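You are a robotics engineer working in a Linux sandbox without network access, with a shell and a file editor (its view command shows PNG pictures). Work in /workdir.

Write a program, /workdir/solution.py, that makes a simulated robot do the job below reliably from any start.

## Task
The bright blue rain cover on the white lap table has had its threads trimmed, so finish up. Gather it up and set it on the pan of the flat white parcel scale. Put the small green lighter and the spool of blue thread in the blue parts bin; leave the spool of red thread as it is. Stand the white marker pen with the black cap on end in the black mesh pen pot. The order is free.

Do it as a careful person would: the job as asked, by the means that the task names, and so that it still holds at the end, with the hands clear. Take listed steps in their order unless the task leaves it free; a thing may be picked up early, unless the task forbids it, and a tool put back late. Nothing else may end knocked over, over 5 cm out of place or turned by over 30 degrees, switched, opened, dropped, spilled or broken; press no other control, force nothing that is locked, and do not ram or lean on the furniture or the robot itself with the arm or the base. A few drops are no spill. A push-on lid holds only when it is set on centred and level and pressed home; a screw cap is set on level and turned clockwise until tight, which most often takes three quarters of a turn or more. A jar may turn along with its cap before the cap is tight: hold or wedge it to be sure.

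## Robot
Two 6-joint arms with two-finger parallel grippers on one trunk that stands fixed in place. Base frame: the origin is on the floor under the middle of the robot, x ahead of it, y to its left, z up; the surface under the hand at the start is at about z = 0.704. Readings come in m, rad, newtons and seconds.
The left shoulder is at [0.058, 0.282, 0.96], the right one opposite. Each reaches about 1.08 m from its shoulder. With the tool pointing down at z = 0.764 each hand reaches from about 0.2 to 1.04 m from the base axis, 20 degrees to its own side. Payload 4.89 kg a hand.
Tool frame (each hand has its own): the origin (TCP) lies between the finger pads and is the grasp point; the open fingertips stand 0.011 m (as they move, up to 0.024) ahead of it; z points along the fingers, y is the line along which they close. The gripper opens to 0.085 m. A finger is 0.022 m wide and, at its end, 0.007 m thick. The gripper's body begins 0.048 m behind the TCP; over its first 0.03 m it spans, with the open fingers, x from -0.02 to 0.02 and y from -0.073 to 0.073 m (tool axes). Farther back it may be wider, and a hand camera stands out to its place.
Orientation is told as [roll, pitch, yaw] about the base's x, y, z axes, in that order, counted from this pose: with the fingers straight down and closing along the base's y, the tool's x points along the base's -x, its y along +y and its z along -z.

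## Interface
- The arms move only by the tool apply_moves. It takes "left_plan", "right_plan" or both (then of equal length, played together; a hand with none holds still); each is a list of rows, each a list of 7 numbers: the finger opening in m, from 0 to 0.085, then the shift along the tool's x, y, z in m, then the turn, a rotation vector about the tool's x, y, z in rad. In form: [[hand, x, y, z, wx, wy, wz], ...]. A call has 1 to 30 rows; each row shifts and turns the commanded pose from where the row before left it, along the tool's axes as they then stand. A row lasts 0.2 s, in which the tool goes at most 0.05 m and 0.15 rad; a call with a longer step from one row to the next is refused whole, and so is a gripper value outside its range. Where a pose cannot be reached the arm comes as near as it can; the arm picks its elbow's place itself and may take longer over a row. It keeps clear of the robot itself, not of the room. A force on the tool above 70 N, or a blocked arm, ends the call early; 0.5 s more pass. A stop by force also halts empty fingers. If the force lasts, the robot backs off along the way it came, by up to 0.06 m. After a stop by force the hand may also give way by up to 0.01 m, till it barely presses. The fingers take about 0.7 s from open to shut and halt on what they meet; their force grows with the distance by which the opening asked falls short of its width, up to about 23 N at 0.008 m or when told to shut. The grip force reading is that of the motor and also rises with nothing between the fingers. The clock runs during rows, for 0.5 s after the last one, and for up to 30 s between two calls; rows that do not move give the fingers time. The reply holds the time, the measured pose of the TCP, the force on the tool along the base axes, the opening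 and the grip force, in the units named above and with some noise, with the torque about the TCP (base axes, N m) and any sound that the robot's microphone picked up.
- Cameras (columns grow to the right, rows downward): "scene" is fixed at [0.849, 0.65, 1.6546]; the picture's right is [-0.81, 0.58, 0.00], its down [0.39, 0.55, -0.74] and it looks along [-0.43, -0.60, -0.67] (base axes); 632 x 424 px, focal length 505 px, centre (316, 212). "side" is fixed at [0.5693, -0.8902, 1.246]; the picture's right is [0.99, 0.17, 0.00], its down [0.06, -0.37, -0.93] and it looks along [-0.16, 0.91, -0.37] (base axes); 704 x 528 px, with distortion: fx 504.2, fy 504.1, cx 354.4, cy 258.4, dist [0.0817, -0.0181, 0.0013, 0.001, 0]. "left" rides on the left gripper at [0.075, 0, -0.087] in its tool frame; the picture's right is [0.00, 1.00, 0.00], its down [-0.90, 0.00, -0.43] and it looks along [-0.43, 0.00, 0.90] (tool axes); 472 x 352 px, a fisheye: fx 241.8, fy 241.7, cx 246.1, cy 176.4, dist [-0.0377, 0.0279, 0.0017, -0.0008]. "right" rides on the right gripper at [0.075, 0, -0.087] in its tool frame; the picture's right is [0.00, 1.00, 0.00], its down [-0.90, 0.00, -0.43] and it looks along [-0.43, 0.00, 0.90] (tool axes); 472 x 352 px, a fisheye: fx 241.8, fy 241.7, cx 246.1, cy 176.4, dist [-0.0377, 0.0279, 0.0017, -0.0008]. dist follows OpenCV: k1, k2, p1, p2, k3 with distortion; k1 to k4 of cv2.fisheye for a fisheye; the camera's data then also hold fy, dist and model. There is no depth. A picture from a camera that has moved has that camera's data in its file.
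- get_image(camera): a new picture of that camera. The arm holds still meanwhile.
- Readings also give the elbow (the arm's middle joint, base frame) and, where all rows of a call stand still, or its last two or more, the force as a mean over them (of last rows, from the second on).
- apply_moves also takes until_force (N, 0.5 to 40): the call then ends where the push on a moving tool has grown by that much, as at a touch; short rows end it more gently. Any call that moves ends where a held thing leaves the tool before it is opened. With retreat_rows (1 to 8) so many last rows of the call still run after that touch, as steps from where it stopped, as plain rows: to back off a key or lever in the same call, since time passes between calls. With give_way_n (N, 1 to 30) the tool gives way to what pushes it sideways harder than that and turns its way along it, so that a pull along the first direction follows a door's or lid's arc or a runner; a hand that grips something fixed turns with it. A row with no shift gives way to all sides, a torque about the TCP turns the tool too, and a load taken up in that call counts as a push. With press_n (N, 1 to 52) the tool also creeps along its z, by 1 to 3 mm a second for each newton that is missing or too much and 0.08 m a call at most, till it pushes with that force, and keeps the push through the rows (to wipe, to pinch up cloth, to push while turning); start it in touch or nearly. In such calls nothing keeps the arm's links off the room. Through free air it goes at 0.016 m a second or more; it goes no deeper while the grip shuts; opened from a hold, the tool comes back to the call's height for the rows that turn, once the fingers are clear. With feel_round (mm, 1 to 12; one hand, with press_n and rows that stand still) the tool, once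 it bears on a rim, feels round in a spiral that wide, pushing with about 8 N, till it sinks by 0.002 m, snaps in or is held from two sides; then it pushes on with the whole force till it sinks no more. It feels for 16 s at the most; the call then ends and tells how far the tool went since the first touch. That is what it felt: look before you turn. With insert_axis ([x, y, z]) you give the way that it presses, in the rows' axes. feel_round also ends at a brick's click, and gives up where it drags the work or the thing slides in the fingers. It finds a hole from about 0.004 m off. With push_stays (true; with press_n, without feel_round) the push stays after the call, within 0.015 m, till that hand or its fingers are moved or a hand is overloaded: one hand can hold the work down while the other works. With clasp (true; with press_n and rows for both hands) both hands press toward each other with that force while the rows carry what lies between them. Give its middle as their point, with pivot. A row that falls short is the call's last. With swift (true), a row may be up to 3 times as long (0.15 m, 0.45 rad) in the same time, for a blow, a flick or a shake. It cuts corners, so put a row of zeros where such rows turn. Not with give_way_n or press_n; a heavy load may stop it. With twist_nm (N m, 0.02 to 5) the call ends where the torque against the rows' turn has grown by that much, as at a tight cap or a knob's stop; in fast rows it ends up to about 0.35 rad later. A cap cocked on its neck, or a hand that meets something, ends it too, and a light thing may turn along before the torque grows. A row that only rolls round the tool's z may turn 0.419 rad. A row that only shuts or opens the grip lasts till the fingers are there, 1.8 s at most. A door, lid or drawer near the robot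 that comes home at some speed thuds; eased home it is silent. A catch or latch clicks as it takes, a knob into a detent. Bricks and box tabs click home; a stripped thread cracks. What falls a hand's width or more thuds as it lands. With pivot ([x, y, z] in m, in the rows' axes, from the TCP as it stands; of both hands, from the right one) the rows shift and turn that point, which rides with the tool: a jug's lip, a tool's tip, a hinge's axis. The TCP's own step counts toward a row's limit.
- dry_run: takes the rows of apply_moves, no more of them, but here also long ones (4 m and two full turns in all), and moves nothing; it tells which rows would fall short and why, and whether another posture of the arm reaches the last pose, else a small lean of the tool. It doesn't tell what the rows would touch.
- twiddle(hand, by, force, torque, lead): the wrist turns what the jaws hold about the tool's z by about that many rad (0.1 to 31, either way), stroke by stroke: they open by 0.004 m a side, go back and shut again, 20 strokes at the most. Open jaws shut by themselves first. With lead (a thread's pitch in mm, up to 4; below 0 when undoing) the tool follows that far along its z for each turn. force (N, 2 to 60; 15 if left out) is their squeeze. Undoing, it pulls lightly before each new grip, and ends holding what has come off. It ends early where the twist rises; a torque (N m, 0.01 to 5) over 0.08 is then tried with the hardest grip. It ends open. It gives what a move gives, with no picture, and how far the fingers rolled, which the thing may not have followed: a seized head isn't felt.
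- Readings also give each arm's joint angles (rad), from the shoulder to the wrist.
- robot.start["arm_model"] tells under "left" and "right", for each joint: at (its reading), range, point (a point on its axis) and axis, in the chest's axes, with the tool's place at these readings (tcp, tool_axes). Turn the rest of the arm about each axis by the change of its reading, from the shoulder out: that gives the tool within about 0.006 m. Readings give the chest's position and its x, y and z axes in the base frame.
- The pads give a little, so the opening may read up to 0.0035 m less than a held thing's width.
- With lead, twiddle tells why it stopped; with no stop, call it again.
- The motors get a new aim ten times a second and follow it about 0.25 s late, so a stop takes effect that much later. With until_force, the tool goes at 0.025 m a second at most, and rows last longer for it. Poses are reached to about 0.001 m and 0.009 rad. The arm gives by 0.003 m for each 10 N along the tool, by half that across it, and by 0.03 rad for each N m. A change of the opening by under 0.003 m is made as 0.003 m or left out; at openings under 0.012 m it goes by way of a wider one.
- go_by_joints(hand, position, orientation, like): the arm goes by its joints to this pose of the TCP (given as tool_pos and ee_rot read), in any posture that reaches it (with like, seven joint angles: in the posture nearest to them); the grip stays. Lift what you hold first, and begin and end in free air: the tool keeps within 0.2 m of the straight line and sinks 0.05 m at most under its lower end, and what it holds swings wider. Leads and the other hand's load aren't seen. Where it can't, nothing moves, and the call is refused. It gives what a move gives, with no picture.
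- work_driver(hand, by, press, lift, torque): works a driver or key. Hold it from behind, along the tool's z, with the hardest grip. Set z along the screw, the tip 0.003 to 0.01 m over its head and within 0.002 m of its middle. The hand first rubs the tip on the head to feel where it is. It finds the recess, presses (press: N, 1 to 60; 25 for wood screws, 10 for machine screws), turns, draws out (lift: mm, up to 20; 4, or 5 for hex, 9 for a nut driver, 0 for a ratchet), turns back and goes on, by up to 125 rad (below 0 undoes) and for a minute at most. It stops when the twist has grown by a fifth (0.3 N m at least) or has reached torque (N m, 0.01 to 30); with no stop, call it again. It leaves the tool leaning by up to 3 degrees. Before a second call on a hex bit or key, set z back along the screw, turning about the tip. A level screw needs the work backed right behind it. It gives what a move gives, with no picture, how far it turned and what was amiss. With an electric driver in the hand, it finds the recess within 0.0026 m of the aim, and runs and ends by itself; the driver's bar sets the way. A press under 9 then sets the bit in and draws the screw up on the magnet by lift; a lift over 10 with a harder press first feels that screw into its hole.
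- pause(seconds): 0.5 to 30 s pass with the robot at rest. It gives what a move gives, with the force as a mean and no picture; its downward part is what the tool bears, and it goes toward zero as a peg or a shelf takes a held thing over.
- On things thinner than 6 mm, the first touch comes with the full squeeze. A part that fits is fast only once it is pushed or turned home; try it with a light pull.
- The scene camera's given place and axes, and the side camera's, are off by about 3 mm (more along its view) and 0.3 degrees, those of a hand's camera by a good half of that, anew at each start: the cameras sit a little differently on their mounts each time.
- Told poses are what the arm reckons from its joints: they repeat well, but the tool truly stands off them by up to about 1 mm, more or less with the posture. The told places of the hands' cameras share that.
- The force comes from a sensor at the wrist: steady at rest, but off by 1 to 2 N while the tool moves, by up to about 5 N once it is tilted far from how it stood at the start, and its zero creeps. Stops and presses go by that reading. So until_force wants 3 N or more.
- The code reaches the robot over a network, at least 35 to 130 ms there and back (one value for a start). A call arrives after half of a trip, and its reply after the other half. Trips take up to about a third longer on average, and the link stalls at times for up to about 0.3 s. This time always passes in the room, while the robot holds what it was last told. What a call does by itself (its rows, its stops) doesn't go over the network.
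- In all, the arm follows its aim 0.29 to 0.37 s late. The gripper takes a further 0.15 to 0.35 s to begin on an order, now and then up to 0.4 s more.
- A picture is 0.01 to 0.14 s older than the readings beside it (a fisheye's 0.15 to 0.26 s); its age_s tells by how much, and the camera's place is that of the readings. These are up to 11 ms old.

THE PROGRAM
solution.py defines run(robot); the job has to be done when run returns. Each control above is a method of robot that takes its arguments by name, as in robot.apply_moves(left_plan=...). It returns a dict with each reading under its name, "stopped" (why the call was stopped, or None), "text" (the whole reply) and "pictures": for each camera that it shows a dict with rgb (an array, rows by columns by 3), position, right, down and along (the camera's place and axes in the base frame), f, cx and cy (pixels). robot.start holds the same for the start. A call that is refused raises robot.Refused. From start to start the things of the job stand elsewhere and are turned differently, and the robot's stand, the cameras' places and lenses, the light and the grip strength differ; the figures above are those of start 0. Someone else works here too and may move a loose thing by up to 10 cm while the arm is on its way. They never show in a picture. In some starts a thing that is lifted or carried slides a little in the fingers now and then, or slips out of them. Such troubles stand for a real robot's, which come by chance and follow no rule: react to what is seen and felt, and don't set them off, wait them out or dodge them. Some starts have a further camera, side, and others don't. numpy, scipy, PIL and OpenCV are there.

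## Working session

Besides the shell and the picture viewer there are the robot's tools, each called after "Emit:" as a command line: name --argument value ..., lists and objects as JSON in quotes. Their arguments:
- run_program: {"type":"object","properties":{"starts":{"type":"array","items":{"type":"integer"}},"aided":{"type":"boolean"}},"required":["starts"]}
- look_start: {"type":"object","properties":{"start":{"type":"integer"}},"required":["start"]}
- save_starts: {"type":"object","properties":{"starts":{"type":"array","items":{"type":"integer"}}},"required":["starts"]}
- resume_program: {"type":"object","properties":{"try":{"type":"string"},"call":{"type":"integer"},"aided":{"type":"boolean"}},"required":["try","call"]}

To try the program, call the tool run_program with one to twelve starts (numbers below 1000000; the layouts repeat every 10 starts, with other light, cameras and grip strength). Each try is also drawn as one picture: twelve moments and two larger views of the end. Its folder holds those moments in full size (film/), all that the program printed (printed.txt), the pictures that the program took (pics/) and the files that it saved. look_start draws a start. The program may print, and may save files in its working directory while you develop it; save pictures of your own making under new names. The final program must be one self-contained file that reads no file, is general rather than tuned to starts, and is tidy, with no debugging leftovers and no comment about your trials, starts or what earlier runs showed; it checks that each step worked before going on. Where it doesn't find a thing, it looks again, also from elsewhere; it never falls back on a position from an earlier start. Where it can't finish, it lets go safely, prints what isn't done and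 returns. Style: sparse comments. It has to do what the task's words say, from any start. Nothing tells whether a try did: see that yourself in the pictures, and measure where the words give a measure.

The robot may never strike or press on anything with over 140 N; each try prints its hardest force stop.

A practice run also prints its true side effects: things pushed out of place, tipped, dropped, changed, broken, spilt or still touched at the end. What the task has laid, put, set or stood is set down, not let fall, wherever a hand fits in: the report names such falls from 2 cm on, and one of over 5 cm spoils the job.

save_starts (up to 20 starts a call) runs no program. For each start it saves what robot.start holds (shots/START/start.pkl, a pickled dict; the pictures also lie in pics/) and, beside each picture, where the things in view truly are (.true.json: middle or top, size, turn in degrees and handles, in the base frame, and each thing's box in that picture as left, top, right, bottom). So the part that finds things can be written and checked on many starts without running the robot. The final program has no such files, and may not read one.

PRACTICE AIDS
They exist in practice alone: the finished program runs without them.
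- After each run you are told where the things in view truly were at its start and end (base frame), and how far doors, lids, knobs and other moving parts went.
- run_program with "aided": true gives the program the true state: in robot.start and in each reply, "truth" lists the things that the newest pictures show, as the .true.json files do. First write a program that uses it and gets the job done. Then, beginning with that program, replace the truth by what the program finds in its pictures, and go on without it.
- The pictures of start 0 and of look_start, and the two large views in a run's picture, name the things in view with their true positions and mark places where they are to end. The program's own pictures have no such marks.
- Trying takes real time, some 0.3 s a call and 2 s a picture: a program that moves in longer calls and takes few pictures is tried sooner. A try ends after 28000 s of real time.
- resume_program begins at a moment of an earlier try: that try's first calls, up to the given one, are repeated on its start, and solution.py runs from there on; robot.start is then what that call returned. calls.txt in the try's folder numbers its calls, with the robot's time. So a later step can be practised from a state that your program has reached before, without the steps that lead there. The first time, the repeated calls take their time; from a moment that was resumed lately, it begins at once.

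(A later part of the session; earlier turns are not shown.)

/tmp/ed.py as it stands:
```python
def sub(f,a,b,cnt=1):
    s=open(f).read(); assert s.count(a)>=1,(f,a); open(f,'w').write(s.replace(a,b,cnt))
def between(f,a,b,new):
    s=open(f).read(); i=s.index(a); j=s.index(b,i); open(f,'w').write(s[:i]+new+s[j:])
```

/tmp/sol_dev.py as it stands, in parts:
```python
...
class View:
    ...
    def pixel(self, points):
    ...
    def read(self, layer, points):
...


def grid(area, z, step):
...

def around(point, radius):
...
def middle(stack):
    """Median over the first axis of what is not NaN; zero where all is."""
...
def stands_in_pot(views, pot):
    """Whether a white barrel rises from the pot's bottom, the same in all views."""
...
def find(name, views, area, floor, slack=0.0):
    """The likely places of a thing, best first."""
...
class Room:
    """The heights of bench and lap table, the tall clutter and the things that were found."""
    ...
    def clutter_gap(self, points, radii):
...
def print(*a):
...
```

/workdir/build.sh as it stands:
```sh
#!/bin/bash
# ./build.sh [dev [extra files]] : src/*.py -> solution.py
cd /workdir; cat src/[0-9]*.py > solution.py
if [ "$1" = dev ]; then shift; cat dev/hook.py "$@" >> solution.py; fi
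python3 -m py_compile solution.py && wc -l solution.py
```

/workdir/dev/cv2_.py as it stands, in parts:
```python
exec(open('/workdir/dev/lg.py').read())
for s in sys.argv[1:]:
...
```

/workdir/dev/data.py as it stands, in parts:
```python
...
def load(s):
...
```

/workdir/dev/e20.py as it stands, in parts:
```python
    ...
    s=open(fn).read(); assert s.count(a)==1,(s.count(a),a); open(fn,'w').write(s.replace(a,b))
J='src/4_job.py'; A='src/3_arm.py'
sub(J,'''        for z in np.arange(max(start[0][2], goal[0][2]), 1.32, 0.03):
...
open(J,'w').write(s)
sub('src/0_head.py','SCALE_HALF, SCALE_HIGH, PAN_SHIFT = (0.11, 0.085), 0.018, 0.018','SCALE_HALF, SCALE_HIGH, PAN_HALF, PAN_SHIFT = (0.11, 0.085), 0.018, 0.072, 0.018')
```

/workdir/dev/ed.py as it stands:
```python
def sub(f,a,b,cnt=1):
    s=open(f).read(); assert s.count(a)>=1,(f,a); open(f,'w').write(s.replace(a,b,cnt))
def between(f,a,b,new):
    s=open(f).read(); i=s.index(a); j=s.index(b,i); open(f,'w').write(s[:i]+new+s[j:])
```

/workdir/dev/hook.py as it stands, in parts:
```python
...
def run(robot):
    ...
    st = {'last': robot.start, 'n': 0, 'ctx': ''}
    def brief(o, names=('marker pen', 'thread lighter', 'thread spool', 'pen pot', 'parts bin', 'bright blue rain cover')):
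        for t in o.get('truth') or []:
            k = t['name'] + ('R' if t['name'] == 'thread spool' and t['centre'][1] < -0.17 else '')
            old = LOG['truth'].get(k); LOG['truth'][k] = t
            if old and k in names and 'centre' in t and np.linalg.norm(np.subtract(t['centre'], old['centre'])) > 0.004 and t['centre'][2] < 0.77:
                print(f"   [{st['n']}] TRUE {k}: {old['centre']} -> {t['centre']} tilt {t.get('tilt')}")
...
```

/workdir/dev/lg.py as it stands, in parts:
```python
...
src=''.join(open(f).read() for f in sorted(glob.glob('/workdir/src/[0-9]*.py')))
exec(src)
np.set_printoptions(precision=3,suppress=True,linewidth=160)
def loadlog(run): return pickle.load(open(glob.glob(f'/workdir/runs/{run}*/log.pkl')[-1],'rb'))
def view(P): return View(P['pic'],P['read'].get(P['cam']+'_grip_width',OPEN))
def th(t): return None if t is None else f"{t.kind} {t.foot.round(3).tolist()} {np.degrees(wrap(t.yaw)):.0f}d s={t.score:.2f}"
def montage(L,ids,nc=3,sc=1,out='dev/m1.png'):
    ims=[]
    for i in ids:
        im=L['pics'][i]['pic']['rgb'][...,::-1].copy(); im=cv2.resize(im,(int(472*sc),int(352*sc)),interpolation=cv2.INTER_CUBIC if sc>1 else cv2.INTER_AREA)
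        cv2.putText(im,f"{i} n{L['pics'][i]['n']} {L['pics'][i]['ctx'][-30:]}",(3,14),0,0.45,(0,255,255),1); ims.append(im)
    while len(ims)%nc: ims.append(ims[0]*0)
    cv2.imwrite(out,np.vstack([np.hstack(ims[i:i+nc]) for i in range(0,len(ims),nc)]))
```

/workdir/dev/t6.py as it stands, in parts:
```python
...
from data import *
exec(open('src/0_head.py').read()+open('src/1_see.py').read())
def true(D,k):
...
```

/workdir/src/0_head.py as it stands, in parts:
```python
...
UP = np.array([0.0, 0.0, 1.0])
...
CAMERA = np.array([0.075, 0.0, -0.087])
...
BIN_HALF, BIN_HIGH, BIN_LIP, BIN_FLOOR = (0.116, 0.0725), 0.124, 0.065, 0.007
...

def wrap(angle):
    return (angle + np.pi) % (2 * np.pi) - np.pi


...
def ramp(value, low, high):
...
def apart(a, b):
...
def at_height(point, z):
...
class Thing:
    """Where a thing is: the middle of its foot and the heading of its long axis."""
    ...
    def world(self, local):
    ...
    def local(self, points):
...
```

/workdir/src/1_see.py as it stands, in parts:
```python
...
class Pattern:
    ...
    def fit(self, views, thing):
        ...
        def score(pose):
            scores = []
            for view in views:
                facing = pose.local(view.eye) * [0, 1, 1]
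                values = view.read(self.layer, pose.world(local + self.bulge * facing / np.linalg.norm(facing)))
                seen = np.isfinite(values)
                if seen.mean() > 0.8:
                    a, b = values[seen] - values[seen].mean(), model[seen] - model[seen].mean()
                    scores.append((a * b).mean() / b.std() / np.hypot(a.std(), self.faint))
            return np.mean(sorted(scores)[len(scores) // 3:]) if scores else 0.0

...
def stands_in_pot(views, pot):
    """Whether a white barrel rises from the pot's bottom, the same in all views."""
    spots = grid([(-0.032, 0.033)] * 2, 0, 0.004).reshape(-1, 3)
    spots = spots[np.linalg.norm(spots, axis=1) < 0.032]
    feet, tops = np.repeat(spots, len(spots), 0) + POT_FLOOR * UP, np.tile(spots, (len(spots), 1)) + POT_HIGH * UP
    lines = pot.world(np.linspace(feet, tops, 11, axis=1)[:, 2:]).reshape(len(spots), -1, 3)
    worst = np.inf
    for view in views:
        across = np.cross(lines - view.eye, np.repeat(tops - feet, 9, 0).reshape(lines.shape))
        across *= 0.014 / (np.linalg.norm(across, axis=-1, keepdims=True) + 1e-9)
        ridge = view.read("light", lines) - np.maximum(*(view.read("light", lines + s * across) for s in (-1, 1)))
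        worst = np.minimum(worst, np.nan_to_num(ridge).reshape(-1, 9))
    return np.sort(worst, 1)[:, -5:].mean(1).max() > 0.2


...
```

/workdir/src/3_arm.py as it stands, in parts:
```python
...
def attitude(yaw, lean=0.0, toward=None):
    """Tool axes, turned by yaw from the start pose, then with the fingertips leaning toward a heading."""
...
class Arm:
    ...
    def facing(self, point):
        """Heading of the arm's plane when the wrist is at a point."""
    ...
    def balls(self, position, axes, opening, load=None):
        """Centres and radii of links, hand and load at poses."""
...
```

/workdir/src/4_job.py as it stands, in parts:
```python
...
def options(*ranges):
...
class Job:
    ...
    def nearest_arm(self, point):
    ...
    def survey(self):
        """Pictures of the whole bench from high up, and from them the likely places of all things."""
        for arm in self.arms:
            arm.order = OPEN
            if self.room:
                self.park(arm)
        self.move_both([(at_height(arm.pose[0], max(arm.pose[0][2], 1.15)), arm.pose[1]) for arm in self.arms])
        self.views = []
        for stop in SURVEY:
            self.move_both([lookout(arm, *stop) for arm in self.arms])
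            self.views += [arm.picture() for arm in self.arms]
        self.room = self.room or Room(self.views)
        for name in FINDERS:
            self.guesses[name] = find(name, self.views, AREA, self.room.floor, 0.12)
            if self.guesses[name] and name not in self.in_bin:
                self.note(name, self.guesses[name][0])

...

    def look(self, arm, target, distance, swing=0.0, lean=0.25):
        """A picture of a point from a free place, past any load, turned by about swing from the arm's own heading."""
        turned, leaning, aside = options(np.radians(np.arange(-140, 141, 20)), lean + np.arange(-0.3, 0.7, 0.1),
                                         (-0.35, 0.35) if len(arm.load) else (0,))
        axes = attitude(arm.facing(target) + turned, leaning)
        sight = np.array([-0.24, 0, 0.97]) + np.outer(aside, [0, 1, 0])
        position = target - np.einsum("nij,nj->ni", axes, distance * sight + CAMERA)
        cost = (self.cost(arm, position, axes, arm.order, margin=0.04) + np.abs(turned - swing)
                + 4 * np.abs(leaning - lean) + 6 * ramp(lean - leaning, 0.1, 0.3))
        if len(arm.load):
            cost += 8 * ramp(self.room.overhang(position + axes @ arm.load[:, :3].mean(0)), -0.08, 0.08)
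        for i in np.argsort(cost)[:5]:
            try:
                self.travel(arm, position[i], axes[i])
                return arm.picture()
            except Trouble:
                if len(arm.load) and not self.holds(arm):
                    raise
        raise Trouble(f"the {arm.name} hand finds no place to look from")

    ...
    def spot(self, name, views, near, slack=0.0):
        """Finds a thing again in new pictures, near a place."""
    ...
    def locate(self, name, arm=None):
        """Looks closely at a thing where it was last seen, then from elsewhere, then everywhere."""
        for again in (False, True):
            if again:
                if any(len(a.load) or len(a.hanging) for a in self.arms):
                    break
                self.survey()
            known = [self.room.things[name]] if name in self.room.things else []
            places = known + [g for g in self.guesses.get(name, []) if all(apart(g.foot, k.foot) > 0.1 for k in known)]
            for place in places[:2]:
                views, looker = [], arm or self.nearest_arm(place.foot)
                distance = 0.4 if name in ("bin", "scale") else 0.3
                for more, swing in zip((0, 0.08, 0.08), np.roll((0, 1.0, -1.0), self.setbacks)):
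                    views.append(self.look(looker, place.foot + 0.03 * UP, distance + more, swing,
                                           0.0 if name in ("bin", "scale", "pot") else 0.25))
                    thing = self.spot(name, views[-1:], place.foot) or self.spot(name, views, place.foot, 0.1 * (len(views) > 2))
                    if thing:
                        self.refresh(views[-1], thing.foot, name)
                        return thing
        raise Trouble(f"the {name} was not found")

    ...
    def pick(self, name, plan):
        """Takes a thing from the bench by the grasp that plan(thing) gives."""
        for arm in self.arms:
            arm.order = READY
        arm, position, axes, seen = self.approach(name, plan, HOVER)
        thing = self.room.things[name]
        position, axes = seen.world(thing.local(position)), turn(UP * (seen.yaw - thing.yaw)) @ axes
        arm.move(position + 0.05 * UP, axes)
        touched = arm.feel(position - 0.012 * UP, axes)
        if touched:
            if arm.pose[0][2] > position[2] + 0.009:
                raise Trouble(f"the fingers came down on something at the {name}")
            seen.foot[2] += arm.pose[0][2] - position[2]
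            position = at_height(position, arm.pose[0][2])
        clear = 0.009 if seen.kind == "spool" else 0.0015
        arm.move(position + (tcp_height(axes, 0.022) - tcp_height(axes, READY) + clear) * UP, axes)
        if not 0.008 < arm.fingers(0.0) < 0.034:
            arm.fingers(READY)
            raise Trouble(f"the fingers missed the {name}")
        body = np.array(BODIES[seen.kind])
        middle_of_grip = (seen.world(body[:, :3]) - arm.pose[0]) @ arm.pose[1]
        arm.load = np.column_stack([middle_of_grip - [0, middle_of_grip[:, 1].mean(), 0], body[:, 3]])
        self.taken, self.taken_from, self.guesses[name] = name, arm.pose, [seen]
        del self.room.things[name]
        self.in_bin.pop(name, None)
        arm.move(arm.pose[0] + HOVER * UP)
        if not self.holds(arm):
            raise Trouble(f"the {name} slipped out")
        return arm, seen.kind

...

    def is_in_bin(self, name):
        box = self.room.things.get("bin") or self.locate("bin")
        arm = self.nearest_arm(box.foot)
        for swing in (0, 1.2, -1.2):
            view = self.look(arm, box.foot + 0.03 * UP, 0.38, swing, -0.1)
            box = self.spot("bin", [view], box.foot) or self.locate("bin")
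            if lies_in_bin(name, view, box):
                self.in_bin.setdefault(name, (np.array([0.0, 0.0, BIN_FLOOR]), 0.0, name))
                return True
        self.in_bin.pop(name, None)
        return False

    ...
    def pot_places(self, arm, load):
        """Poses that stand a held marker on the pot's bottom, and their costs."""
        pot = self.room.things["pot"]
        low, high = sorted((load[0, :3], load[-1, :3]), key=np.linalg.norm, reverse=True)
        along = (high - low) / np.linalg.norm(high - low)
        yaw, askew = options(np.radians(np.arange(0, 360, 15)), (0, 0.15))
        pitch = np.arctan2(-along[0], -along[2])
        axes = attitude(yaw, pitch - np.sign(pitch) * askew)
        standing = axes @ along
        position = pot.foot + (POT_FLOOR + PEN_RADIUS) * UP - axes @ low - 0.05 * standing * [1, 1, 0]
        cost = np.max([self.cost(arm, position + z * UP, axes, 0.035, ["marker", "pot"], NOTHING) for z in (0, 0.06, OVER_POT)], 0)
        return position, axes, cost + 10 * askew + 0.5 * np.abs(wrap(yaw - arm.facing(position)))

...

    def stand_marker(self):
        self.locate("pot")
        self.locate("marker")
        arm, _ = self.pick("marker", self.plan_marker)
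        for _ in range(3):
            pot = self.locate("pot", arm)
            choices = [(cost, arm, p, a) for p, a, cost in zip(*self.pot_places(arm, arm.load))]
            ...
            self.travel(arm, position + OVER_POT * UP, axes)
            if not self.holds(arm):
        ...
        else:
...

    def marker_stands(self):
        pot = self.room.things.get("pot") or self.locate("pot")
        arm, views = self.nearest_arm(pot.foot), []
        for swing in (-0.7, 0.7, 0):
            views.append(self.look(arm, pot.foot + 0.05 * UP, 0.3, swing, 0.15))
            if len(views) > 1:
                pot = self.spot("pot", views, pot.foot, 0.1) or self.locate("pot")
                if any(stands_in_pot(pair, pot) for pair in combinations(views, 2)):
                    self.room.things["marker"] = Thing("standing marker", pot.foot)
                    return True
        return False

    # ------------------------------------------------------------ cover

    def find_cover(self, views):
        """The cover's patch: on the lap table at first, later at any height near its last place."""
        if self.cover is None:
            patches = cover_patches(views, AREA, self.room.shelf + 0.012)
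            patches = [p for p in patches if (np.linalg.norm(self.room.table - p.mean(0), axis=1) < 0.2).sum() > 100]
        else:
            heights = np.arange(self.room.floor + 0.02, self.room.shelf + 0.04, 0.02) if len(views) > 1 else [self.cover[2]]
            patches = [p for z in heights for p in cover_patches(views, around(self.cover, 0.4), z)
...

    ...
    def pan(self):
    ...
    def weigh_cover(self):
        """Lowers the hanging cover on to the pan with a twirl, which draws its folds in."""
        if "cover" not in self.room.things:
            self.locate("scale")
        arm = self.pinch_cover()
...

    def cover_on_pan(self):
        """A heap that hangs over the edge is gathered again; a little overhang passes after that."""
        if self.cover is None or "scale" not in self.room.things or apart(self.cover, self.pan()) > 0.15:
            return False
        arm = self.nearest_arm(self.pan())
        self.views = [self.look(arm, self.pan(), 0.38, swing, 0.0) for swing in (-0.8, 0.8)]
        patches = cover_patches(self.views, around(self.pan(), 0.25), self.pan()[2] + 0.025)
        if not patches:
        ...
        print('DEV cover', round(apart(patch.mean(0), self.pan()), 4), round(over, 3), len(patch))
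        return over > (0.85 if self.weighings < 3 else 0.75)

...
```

```bash
cd /workdir; for d in runs/014*; do echo $d; grep -h 'DEV\|ROUND\|Retreat\|Could' $d/trace.txt | paste - - | cut -c1-140; done; grep -h 'find_cover\|stop:' runs/014_start130/trace.txt | cut -c1-150
```

```text
runs/014_start130
DEV cover 0.0192 0.854 700	ROUND 0 [0.376, -0.031, 0.744] 0.42 off 0.011 low 0.718
DEV cover 0.0098 0.946 577	ROUND 1 [0.386, -0.02, 0.741] 0.37 off 0.015 low 0.721
DEV cover 0.0076 0.975 516	ROUND 2 [0.38, -0.034, 0.741] 0.35 off 0.004 low 0.718
DEV cover 0.0048 0.996 558	ROUND 3 [0.388, -0.041, 0.742] 0.35 off 0.007 low 0.718
runs/014_start132
DEV cover 0.0149 0.87 622	ROUND 0 [0.346, -0.09, 0.747] 0.35 off 0.011 low 0.718
DEV cover 0.0231 0.889 578	ROUND 1 [0.351, -0.093, 0.74] 0.35 off 0.016 low 0.718
DEV cover 0.0145 0.99 481	ROUND 2 [0.342, -0.092, 0.741] 0.3 off 0.012 low 0.719
DEV cover 0.0083 0.977 514	ROUND 3 [0.335, -0.073, 0.74] 0.32 off 0.009 low 0.719
runs/014_start134
DEV cover 0.0151 0.902 570	ROUND 0 [0.537, 0.048, 0.745] 0.33 off 0.014 low 0.718
DEV cover 0.0096 0.992 472	ROUND 1 [0.548, 0.055, 0.741] 0.3 off 0.01 low 0.721
DEV cover 0.0165 0.967 428	ROUND 2 [0.558, 0.055, 0.744] 0.28 off 0.018 low 0.72
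DEV cover 0.0095 1.0 410	ROUND 3 [0.537, 0.071, 0.744] 0.26 off 0.013 low 0.725
runs/014_start137
DEV cover 0.0134 0.938 562	ROUND 0 [0.611, 0.046, 0.749] 0.32 off 0.01 low 0.719
DEV cover 0.0041 0.993 427	ROUND 1 [0.616, 0.054, 0.741] 0.28 off 0.009 low 0.718
DEV cover 0.0096 1.0 394	ROUND 2 [0.609, 0.054, 0.745] 0.25 off 0.002 low 0.72
DEV cover 0.007 1.0 330	ROUND 3 [0.611, 0.057, 0.744] 0.22 off 0.002 low 0.718
runs/014_start138
DEV cover 0.012 0.924 551	ROUND 0 [0.544, -0.019, 0.743] 0.33 off 0.013 low 0.718
DEV cover 0.0057 1.0 441	ROUND 1 [0.538, -0.018, 0.739] 0.29 off 0.008 low 0.719
DEV cover 0.0067 1.0 446	ROUND 2 [0.538, -0.014, 0.738] 0.27 off 0.005 low 0.719
DEV cover 0.0161 1.0 445	ROUND 3 [0.524, -0.003, 0.738] 0.28 off 0.013 low 0.719
runs/014_start139
DEV cover 0.0062 0.797 587	ROUND 0 [0.539, 0.049, 0.744] 0.34 off 0.009 low 0.718
DEV cover 0.004 0.915 503	ROUND 1 [0.545, 0.052, 0.74] 0.3 off 0.013 low 0.718
DEV cover 0.0022 0.98 459	ROUND 2 [0.54, 0.063, 0.739] 0.28 off 0.008 low 0.718
DEV cover 0.0101 1.0 409	ROUND 3 [0.524, 0.051, 0.738] 0.27 off 0.014 low 0.718
[49] t=65.9 /weigh_cover/pinch_cover/find_cover [0.896, 0.037, 0.964] n=1678
[54] t=76.0 /weigh_cover/pinch_cover/find_cover [0.903, 0.038, 0.964] n=1796
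   [56] t=80.5 stop: stopped in row 12 (left hand): the force on the tool changed by as much as  [0.882, 0.0395, 0.9642] [0.9, 0.0, 0.3] 0.0851
[79] t=120.1 /weigh_cover/pinch_cover/find_cover [0.375, -0.049, 0.721] n=758
[84] t=130.8 /weigh_cover/pinch_cover/find_cover [0.382, -0.033, 0.721] n=1021
   [86] t=134.9 stop: stopped in row 10 (right hand): the force on the tool changed by as much as [0.3751, -0.0477, 0.733] [-0.1, 0.5, 1.5] 0.0851
[107] t=167.7 /weigh_cover/pinch_cover/find_cover [0.39, -0.024, 0.721] n=685
[111] t=169.7 /weigh_cover/pinch_cover/find_cover [0.394, -0.018, 0.721] n=785
   [113] t=173.9 stop: stopped in row 11 (right hand): the force on the tool changed by as much as [0.3908, -0.0237, 0.7305] [-0.6, 0.3, 2.4] 0.0847
[134] t=206.2 /weigh_cover/pinch_cover/find_cover [0.381, -0.037, 0.721] n=613
[139] t=216.6 /weigh_cover/pinch_cover/find_cover [0.381, -0.043, 0.721] n=668
   [141] t=220.9 stop: stopped in row 11 (left hand): the force on the tool changed by as much as  [0.3816, -0.0378, 0.7306] [-0.2, 0.3, 2.5] 0.0847
```

```bash
cd /workdir; cat > dev/ib.py <<'E'
exec(open('/workdir/dev/lg.py').read())
ims=[]
def area(name,view,box):
    points = box.world(grid([(0.012 - h, h - 0.012) for h in BIN_HALF], BIN_FLOOR + 0.015, 0.002))
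    share = (BIN_HIGH - BIN_FLOOR - 0.015) / (view.eye[2] - points[..., 2:])
    in_sight = (np.abs(box.local(points + share * (view.eye - points))[..., :2]) < np.array(BIN_HALF) - 0.004).all(-1)
    if name == "lighter": shown = view.read("green", points) > 0.4
    else:
        light = view.read("light", points)
        shown = (view.read("pale", points) > 0.5) & (light > middle(light.ravel()) + 0.35)
    return round((shown & in_sight).sum() * 0.04,1)
for s in sys.argv[1:]:
    L=loadlog(s); out=[]
    for P in L['pics']:
        if 'is_in_bin' in P['ctx']:
            V=view(P); t=[t for t in P['truth'] if t['name']=='parts bin'][0]
            box=find('bin',[V],around(t['centre'],0.3),0.7)[0]
            out.append(f"{P['ctx'].split(':')[1][:5]} L{area('lighter',V,box)} S{area('spool',V,box)}")
            u,v=V.pixel(box.foot).astype(int); im=cv2.resize(cv2.getRectSubPix(P['pic']['rgb'][...,::-1].copy(),(170,170),(float(u),float(v))),(170,170)); cv2.putText(im,s[-3:],(3,14),0,0.5,(0,255,255),1); ims.append(im)
    print(s,out)
while len(ims)%8: ims.append(ims[0]*0)
cv2.imwrite('dev/m1.png',np.vstack([np.hstack(ims[i:i+8]) for i in range(0,len(ims),8)]))
E
python dev/ib.py 012_start12{0,1,2,3,4,5,6,7,8,9} 010_start11{0,1,2,3,4,5,6,7,8,9}
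```

```text
012_start120 ['light L12.6 S0.0', 'spool L12.5 S7.3']
012_start121 ['light L12.4 S0.0', 'spool L12.9 S7.6']
012_start122 ['light L12.6 S0.0', 'spool L12.8 S1.7']
012_start123 ['light L11.8 S0.0', 'spool L11.8 S2.0']
012_start124 ['light L13.3 S0.0', 'spool L13.2 S7.3']
012_start125 ['light L13.0 S0.0', 'spool L12.6 S7.2']
012_start126 ['light L12.9 S0.0', 'spool L13.0 S7.1']
012_start127 ['light L10.6 S0.0', 'spool L10.9 S7.0']
012_start128 ['light L13.2 S0.0', 'spool L13.2 S6.8']
012_start129 ['light L12.6 S0.0', 'spool L12.5 S7.2']
010_start110 ['light L12.6 S0.0', 'spool L12.8 S7.4']
010_start111 ['light L12.6 S0.0', 'spool L12.6 S7.2']
010_start112 ['light L12.5 S0.0', 'spool L12.7 S7.0']
010_start113 ['light L11.9 S0.0', 'spool L11.8 S8.2']
010_start114 ['light L13.0 S0.0', 'spool L13.1 S7.5']
010_start115 ['light L13.4 S0.0', 'spool L13.3 S7.6']
010_start116 ['light L12.4 S0.0', 'spool L12.5 S6.3']
010_start117 ['light L13.1 S0.0', 'spool L13.1 S7.8']
010_start118 ['light L13.0 S0.0', 'spool L13.0 S7.2']
010_start119 ['light L12.7 S0.0', 'spool L12.9 S8.0']
```

View /workdir/dev/m1.png

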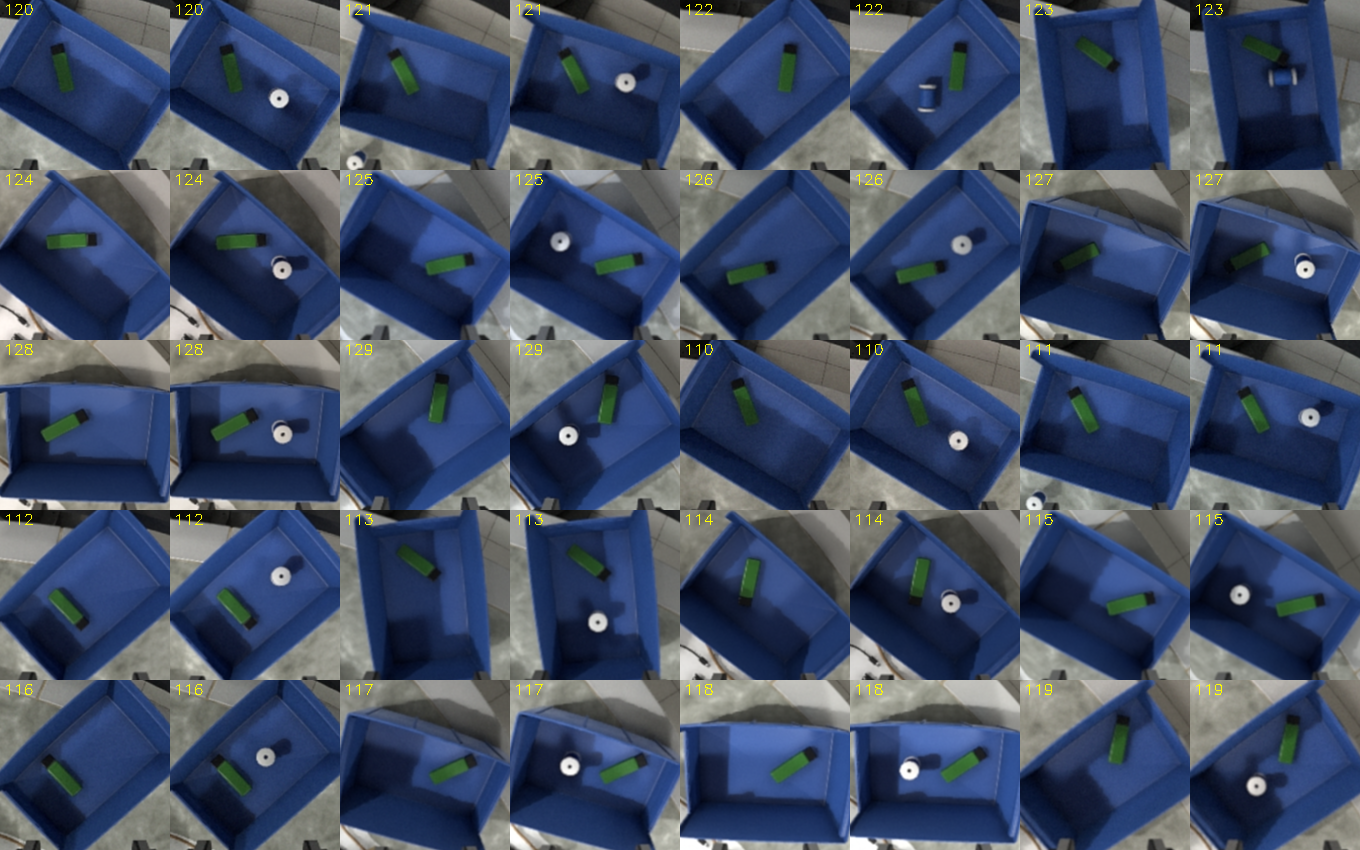

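```bash
cd /workdir; cat > dev/sp.py <<'E'
exec(open('/workdir/dev/lg.py').read().replace("exec(src)","exec(src.replace('mean(1).max() > 0.2','mean(1).max()'))"))
for s in sys.argv[1:]:
    L=loadlog(s); t=L['truth']['pen pot']['centre']; pot=Thing('pot',at_height(t,0.7))
    E=[view(P) for P in L['pics'] if P['ctx'].endswith('locate:pot') and 'stand_marker' in P['ctx']]
    F=[view(P) for P in L['pics'] if 'marker_stands' in P['ctx']]
    print(s,'empty single',[round(float(stands_in_pot([v],pot)),2) for v in E][:4],'pair',[round(float(stands_in_pot(p,pot)),2) for p in combinations(E,2)][:4],'full',[round(float(stands_in_pot(p,pot)),2) for p in combinations(F,2)][:4])
E
python dev/sp.py 012_start12{0,1,2,3,4,5,6,7,8,9} 010_start11{0,1,2,3,4,5,6,7,8,9}
```

```text
012_start120 empty single [0.22, 0.39] pair [0.08] full [0.55]
012_start121 empty single [0.71, 0.48] pair [0.2] full [1.01]
012_start122 empty single [0.47, 0.45] pair [0.3] full [0.81]
012_start123 empty single [0.53, 0.53, 0.25] pair [0.5, 0.13, 0.11] full [0.78]
012_start124 empty single [0.36, 0.43] pair [0.1] full [0.52]
012_start125 empty single [0.17, 0.29] pair [0.08] full [0.67]
012_start126 empty single [0.49, 0.39] pair [0.19] full [0.86]
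012_start127 empty single [0.21, 0.13, 0.2, 0.47] pair [0.06, 0.07, 0.07, 0.06] full [0.62]
012_start128 empty single [0.36, 0.58] pair [0.09] full [1.34]
012_start129 empty single [0.63, 0.46] pair [0.13] full [1.47]
010_start110 empty single [0.16, 0.45] pair [0.08] full [0.49]
010_start111 empty single [0.59, 0.43] pair [0.15] full [1.04]
010_start112 empty single [0.48, 0.29] pair [0.16] full [0.79]
010_start113 empty single [0.69, 0.44] pair [0.18] full [0.87]
010_start114 empty single [0.17, 0.42] pair [0.08] full [0.59]
010_start115 empty single [0.13, 0.4] pair [0.08] full [0.59]
010_start116 empty single [0.16, 0.48] pair [0.07] full [0.76]
010_start117 empty single [0.17, 0.19, 0.15, 0.19] pair [0.15, 0.14, 0.16, 0.15] full [0.11, 0.13, 0.31, 0.1]
010_start118 empty single [0.33, 0.4] pair [0.08] full [1.35]
010_start119 empty single [0.8, 0.85, 0.66, 0.36] pair [0.6, 0.47, 0.08, 0.63] full [1.53]
```

```bash
cd /workdir; cat > dev/sp2.py <<'E'
exec(open('/workdir/dev/lg.py').read().replace("exec(src)","exec(src.replace('mean(1).max() > 0.2','mean(1).max()'))"))
for s in sys.argv[1:]:
    L=loadlog(s); t=L['truth']['pen pot']['centre']; pot=Thing('pot',at_height(t,0.7))
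    E=[view(P) for P in L['pics'] if P['ctx'].endswith('locate:pot') and 'stand_marker' in P['ctx']]
    F=[view(P) for P in L['pics'] if 'marker_stands' in P['ctx']]
    f=lambda V:[(round(float(stands_in_pot(p,pot)),2),round(float(np.linalg.norm(p[0].eye-p[1].eye)),2)) for p in combinations(V,2)][:4]
    print(s[-3:],'E',f(E),'F',f(F))
E
python dev/sp2.py 012_start12{0,1,2,3,4,6,7,8} 010_start11{3,7,9}; grep 'marker_stands\|Retreat' runs/010_start117/printed.txt | cut -c1-140 | head
```

```text
120 E [(0.08, 0.16)] F [(0.55, 0.11)]
121 E [(0.2, 0.09)] F [(1.01, 0.0)]
122 E [(0.3, 0.05)] F [(0.81, 0.0)]
123 E [(0.5, 0.0), (0.13, 0.09), (0.11, 0.09)] F [(0.78, 0.0)]
124 E [(0.1, 0.18)] F [(0.52, 0.11)]
126 E [(0.19, 0.11)] F [(0.86, 0.0)]
127 E [(0.06, 0.07), (0.07, 0.07), (0.07, 0.18), (0.06, 0.13)] F [(0.62, 0.15)]
128 E [(0.09, 0.17)] F [(1.34, 0.0)]
113 E [(0.18, 0.06)] F [(0.87, 0.0)]
117 E [(0.15, 0.0), (0.14, 0.0), (0.16, 0.0), (0.15, 0.0)] F [(0.11, 0.15), (0.13, 0.08), (0.31, 0.0), (0.1, 0.15)]
119 E [(0.6, 0.01), (0.47, 0.01), (0.08, 0.19), (0.63, 0.01)] F [(1.53, 0.0)]
Retreating: the left hand did not arrive: stopped in row 15 (left hand): the held thing left the tool; the commanded pose is now the measure
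Retreating: the fingers missed the marker
Retreating: the fingers missed the marker
[197] t=319.8 /marker_stands/spot:pot pot [0.476, -0.154, 0.702] 0d s=0.75
[200] t=322.6 /marker_stands/spot:pot pot [0.478, -0.154, 0.702] 0d s=0.74
[200] t=322.6 /marker_stands False
Retreating: the fingers missed the marker
Retreating: the fingers missed the marker
Retreating: the fingers missed the marker
[260] t=434.7 /marker_stands/spot:pot pot [0.478, -0.154, 0.702] 0d s=0.74
```

```bash
cd /workdir; python - <<'E'
import sys; sys.path.insert(0,'dev')
from ed import sub, between
J='src/4_job.py'
between(J,"    def look(self","        if len(arm.load):\n            cost += 8",'''    def look(self, arm, target, distance, swing, lean, others=()):
        """A picture of a point from a free place, past any load, and from another direction than the other views."""
        turned, leaning, aside = options(np.radians(np.arange(-140, 141, 20)), lean + np.arange(-0.3, 0.7, 0.1),
                                         (-0.35, 0.35) if len(arm.load) else (0,))
        axes = attitude(arm.facing(target) + turned, leaning)
        sight = np.einsum("nij,nj->ni", axes, [-0.24, 0, 0.97] + np.outer(aside, [0, 1, 0]))
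        position = target - distance * sight - axes @ CAMERA
        cost = (self.cost(arm, position, axes, arm.order, margin=0.04) + np.abs(turned - swing)
                + 4 * np.abs(leaning - lean) + 6 * ramp(lean - leaning, 0.1, 0.3))
        for view in others:
            cost += 6 * ramp(np.linalg.norm(sight - unit(target - view.eye), axis=1), 0.35, 0.15)
''')
sub(J,'''                                           0.0 if name in ("bin", "scale", "pot") else 0.25))''','''                                           0.0 if name in ("bin", "scale", "pot") else 0.25, views))''')
between(J,"    def marker_stands","    # ------------------------------------------------------------ cover",'''    def marker_stands(self):
        pot, marker = self.room.things.get("pot"), self.room.things.get("marker")
        if not pot or marker and marker.kind == "marker":
            return False
        arm, views = self.nearest_arm(pot.foot), []
        for swing in (-0.7, 0.7, 0):
            views.append(self.look(arm, pot.foot + 0.05 * UP, 0.3, swing, 0.15, views))
            if len(views) > 1:
                pot = self.spot("pot", views, pot.foot, 0.1) or self.locate("pot")
                if any(stands_in_pot(pair, pot) for pair in combinations(views, 2)):
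                    self.room.things["marker"] = Thing("standing marker", pot.foot)
                    return True
        return False

''')
sub(J,'''        self.views = [self.look(arm, self.pan(), 0.38, swing, 0.0) for swing in (-0.8, 0.8)]
''','''        self.views = []
        for swing in (-0.8, 0.8):
            self.views.append(self.look(arm, self.pan(), 0.38, swing, 0.0, self.views))
''')
sub(J,"over > (0.85 if self.weighings < 3 else 0.75)","over > (0.96 if self.weighings < 3 else 0.85)")
sub(J,"np.arange(self.room.floor + 0.02, self.room.shelf + 0.04, 0.02)","np.arange(self.room.floor + 0.04, self.room.shelf + 0.04, 0.02)")
sub('src/0_head.py','def wrap(angle):','def unit(v):\n    return v / (np.linalg.norm(v, axis=-1, keepdims=True) + 1e-9)\n\n\ndef wrap(angle):')
S='src/1_see.py'
sub(S,'''        across = np.cross(lines - view.eye, np.repeat(tops - feet, 9, 0).reshape(lines.shape))
        across *= 0.014 / (np.linalg.norm(across, axis=-1, keepdims=True) + 1e-9)
''','''        across = 0.014 * unit(np.cross(lines - view.eye, np.repeat(tops - feet, 9, 0).reshape(lines.shape)))
''')
sub(S,"self.bulge * facing / np.linalg.norm(facing)","self.bulge * unit(facing)")
sub(J,"along = (high - low) / np.linalg.norm(high - low)","along = unit(high - low)")
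E
cat > dev/mj.py <<'E'
exec(open('/workdir/dev/lg.py').read())
import os
class FakeRobot:
    class Refused(Exception): pass
    def __init__(s,start): s.start=start
    def dry_run(s,**k): return {'text':'ok'}
NM={'marker pen':'marker','pen pot':'pot','parts bin':'bin','parcel scale':'scale','thread lighter':'lighter'}
def mkjob(run):
    L=loadlog(run); J=Job(FakeRobot(L['start'])); fn=f'/tmp/room_{run}.pkl'
    if not os.path.exists(fn): pickle.dump(Room([view(P) for P in L['pics'][:30]]).__dict__,open(fn,'wb'))
    J.room=Room.__new__(Room); J.room.__dict__=pickle.load(open(fn,'rb'))
    for P in L['pics'][:30]:
        for t in P['truth']:
            k=NM.get(t['name']) or {'thread spool':'red spool' if t['centre'][1]<-0.17 else 'spool'}.get(t['name']) if 'centre' in t else None
            if k: J.room.things[k]=Thing(k.split()[-1],at_height(t['centre'],0.7),np.radians(t.get('yaw',0))+{'scale':np.pi/2,'bin':-np.pi/2}.get(k,0))
    return L,J
E
cat > dev/t20.py <<'E'
exec(open('/workdir/dev/mj.py').read())
class V: pass
for s in range(120,130):
    L,J=mkjob(f'012_start{s}'); pot=J.room.things['pot']; J.room.things['marker']=Thing('standing marker',pot.foot)
    arm=min(J.arms,key=lambda a:apart(a.base,pot.foot)); arm.order=0.04; st={}
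    def travel(a,p,ax): st['p']=p,ax
    J.travel=travel
    def pic():
        v=V(); v.eye=st['p'][0]+st['p'][1]@CAMERA; return v
    arm.picture=pic; views=[]; out=[]
    for sw in (-0.7,0.7,0):
        views.append(J.look(arm,pot.foot+0.05*UP,0.3,sw,0.15,views)); pts,r=arm.balls(*st['p'],0.04)
        out.append(f"{(views[-1].eye-pot.foot).round(2)} c{J.cost(arm,*st['p'],0.04,margin=0.04):.1f} t{J.room.clutter_gap(pts,r):.2f}")
    print(s,*out)
E
python dev/t20.py
```

```text
120 [-0.06  0.06  0.34] c0.7 t0.23 [-0.07 -0.05  0.34] c1.3 t0.21 [0.03 0.11 0.33] c0.5 t0.21
121 [0.07 0.15 0.3 ] c0.7 t0.23 [0.13 0.06 0.31] c0.7 t0.19 [0.03 0.25 0.21] c1.1 t0.27
122 [0.09 0.11 0.31] c0.7 t0.21 [0.07 0.2  0.26] c0.5 t0.20 [0.16 0.1  0.28] c1.0 t0.12
123 [0.12 0.08 0.31] c0.6 t0.15 [0.05 0.18 0.28] c0.7 t0.18 [0.14 0.21 0.21] c0.6 t0.13
124 [-0.08  0.04  0.34] c0.5 t0.12 [-0.05 -0.07  0.34] c0.6 t0.11 [-0.01  0.11  0.33] c0.3 t0.14
125 [-0.08  0.02  0.34] c0.3 t0.14 [-0.04 -0.08  0.34] c0.4 t0.13 [-0.03  0.11  0.33] c0.1 t0.17
126 [0.07 0.15 0.3 ] c0.5 t0.21 [0.1  0.05 0.33] c1.5 t0.19 [0.02 0.25 0.21] c0.7 t0.23
127 [-0.11  0.04  0.33] c0.1 t0.13 [-0.06 -0.1   0.33] c0.2 t0.10 [-0.16 -0.05  0.3 ] c0.7 t0.11
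128 [ 0.1  -0.05  0.33] c0.4 t0.19 [ 0.07 -0.15  0.3 ] c1.1 t0.14 [ 0.17 -0.16  0.24] c0.8 t0.06
129 [ 0.13 -0.11  0.3 ] c0.5 t0.12 [ 0.14 -0.    0.31] c1.0 t0.16 [ 0.1  -0.19  0.26] c1.5 t0.07
```

```bash
cd /workdir; python - <<'E'
import sys; sys.path.insert(0,'dev')
from ed import sub, between
J='src/4_job.py'
sub('src/1_see.py',"mean(1).max() > 0.2","mean(1).max() > 0.3")
sub(J,"if self.guesses[name] and name not in self.in_bin:","if self.guesses[name] and name not in self.room.things:")
sub(J,"        del self.room.things[name]\n        self.in_bin.pop(name, None)\n","        del self.room.things[name]\n")
sub(J,'''        if "cover" not in self.room.things:
            self.locate("scale")''','''        if self.cover is None:
            self.locate("scale")''')
sub(J,'''if self.cover is None or "scale" not in self.room.things or apart''','''if self.cover is None or apart''')
E
./build.sh dev
```

```text
1414 solution.py
```

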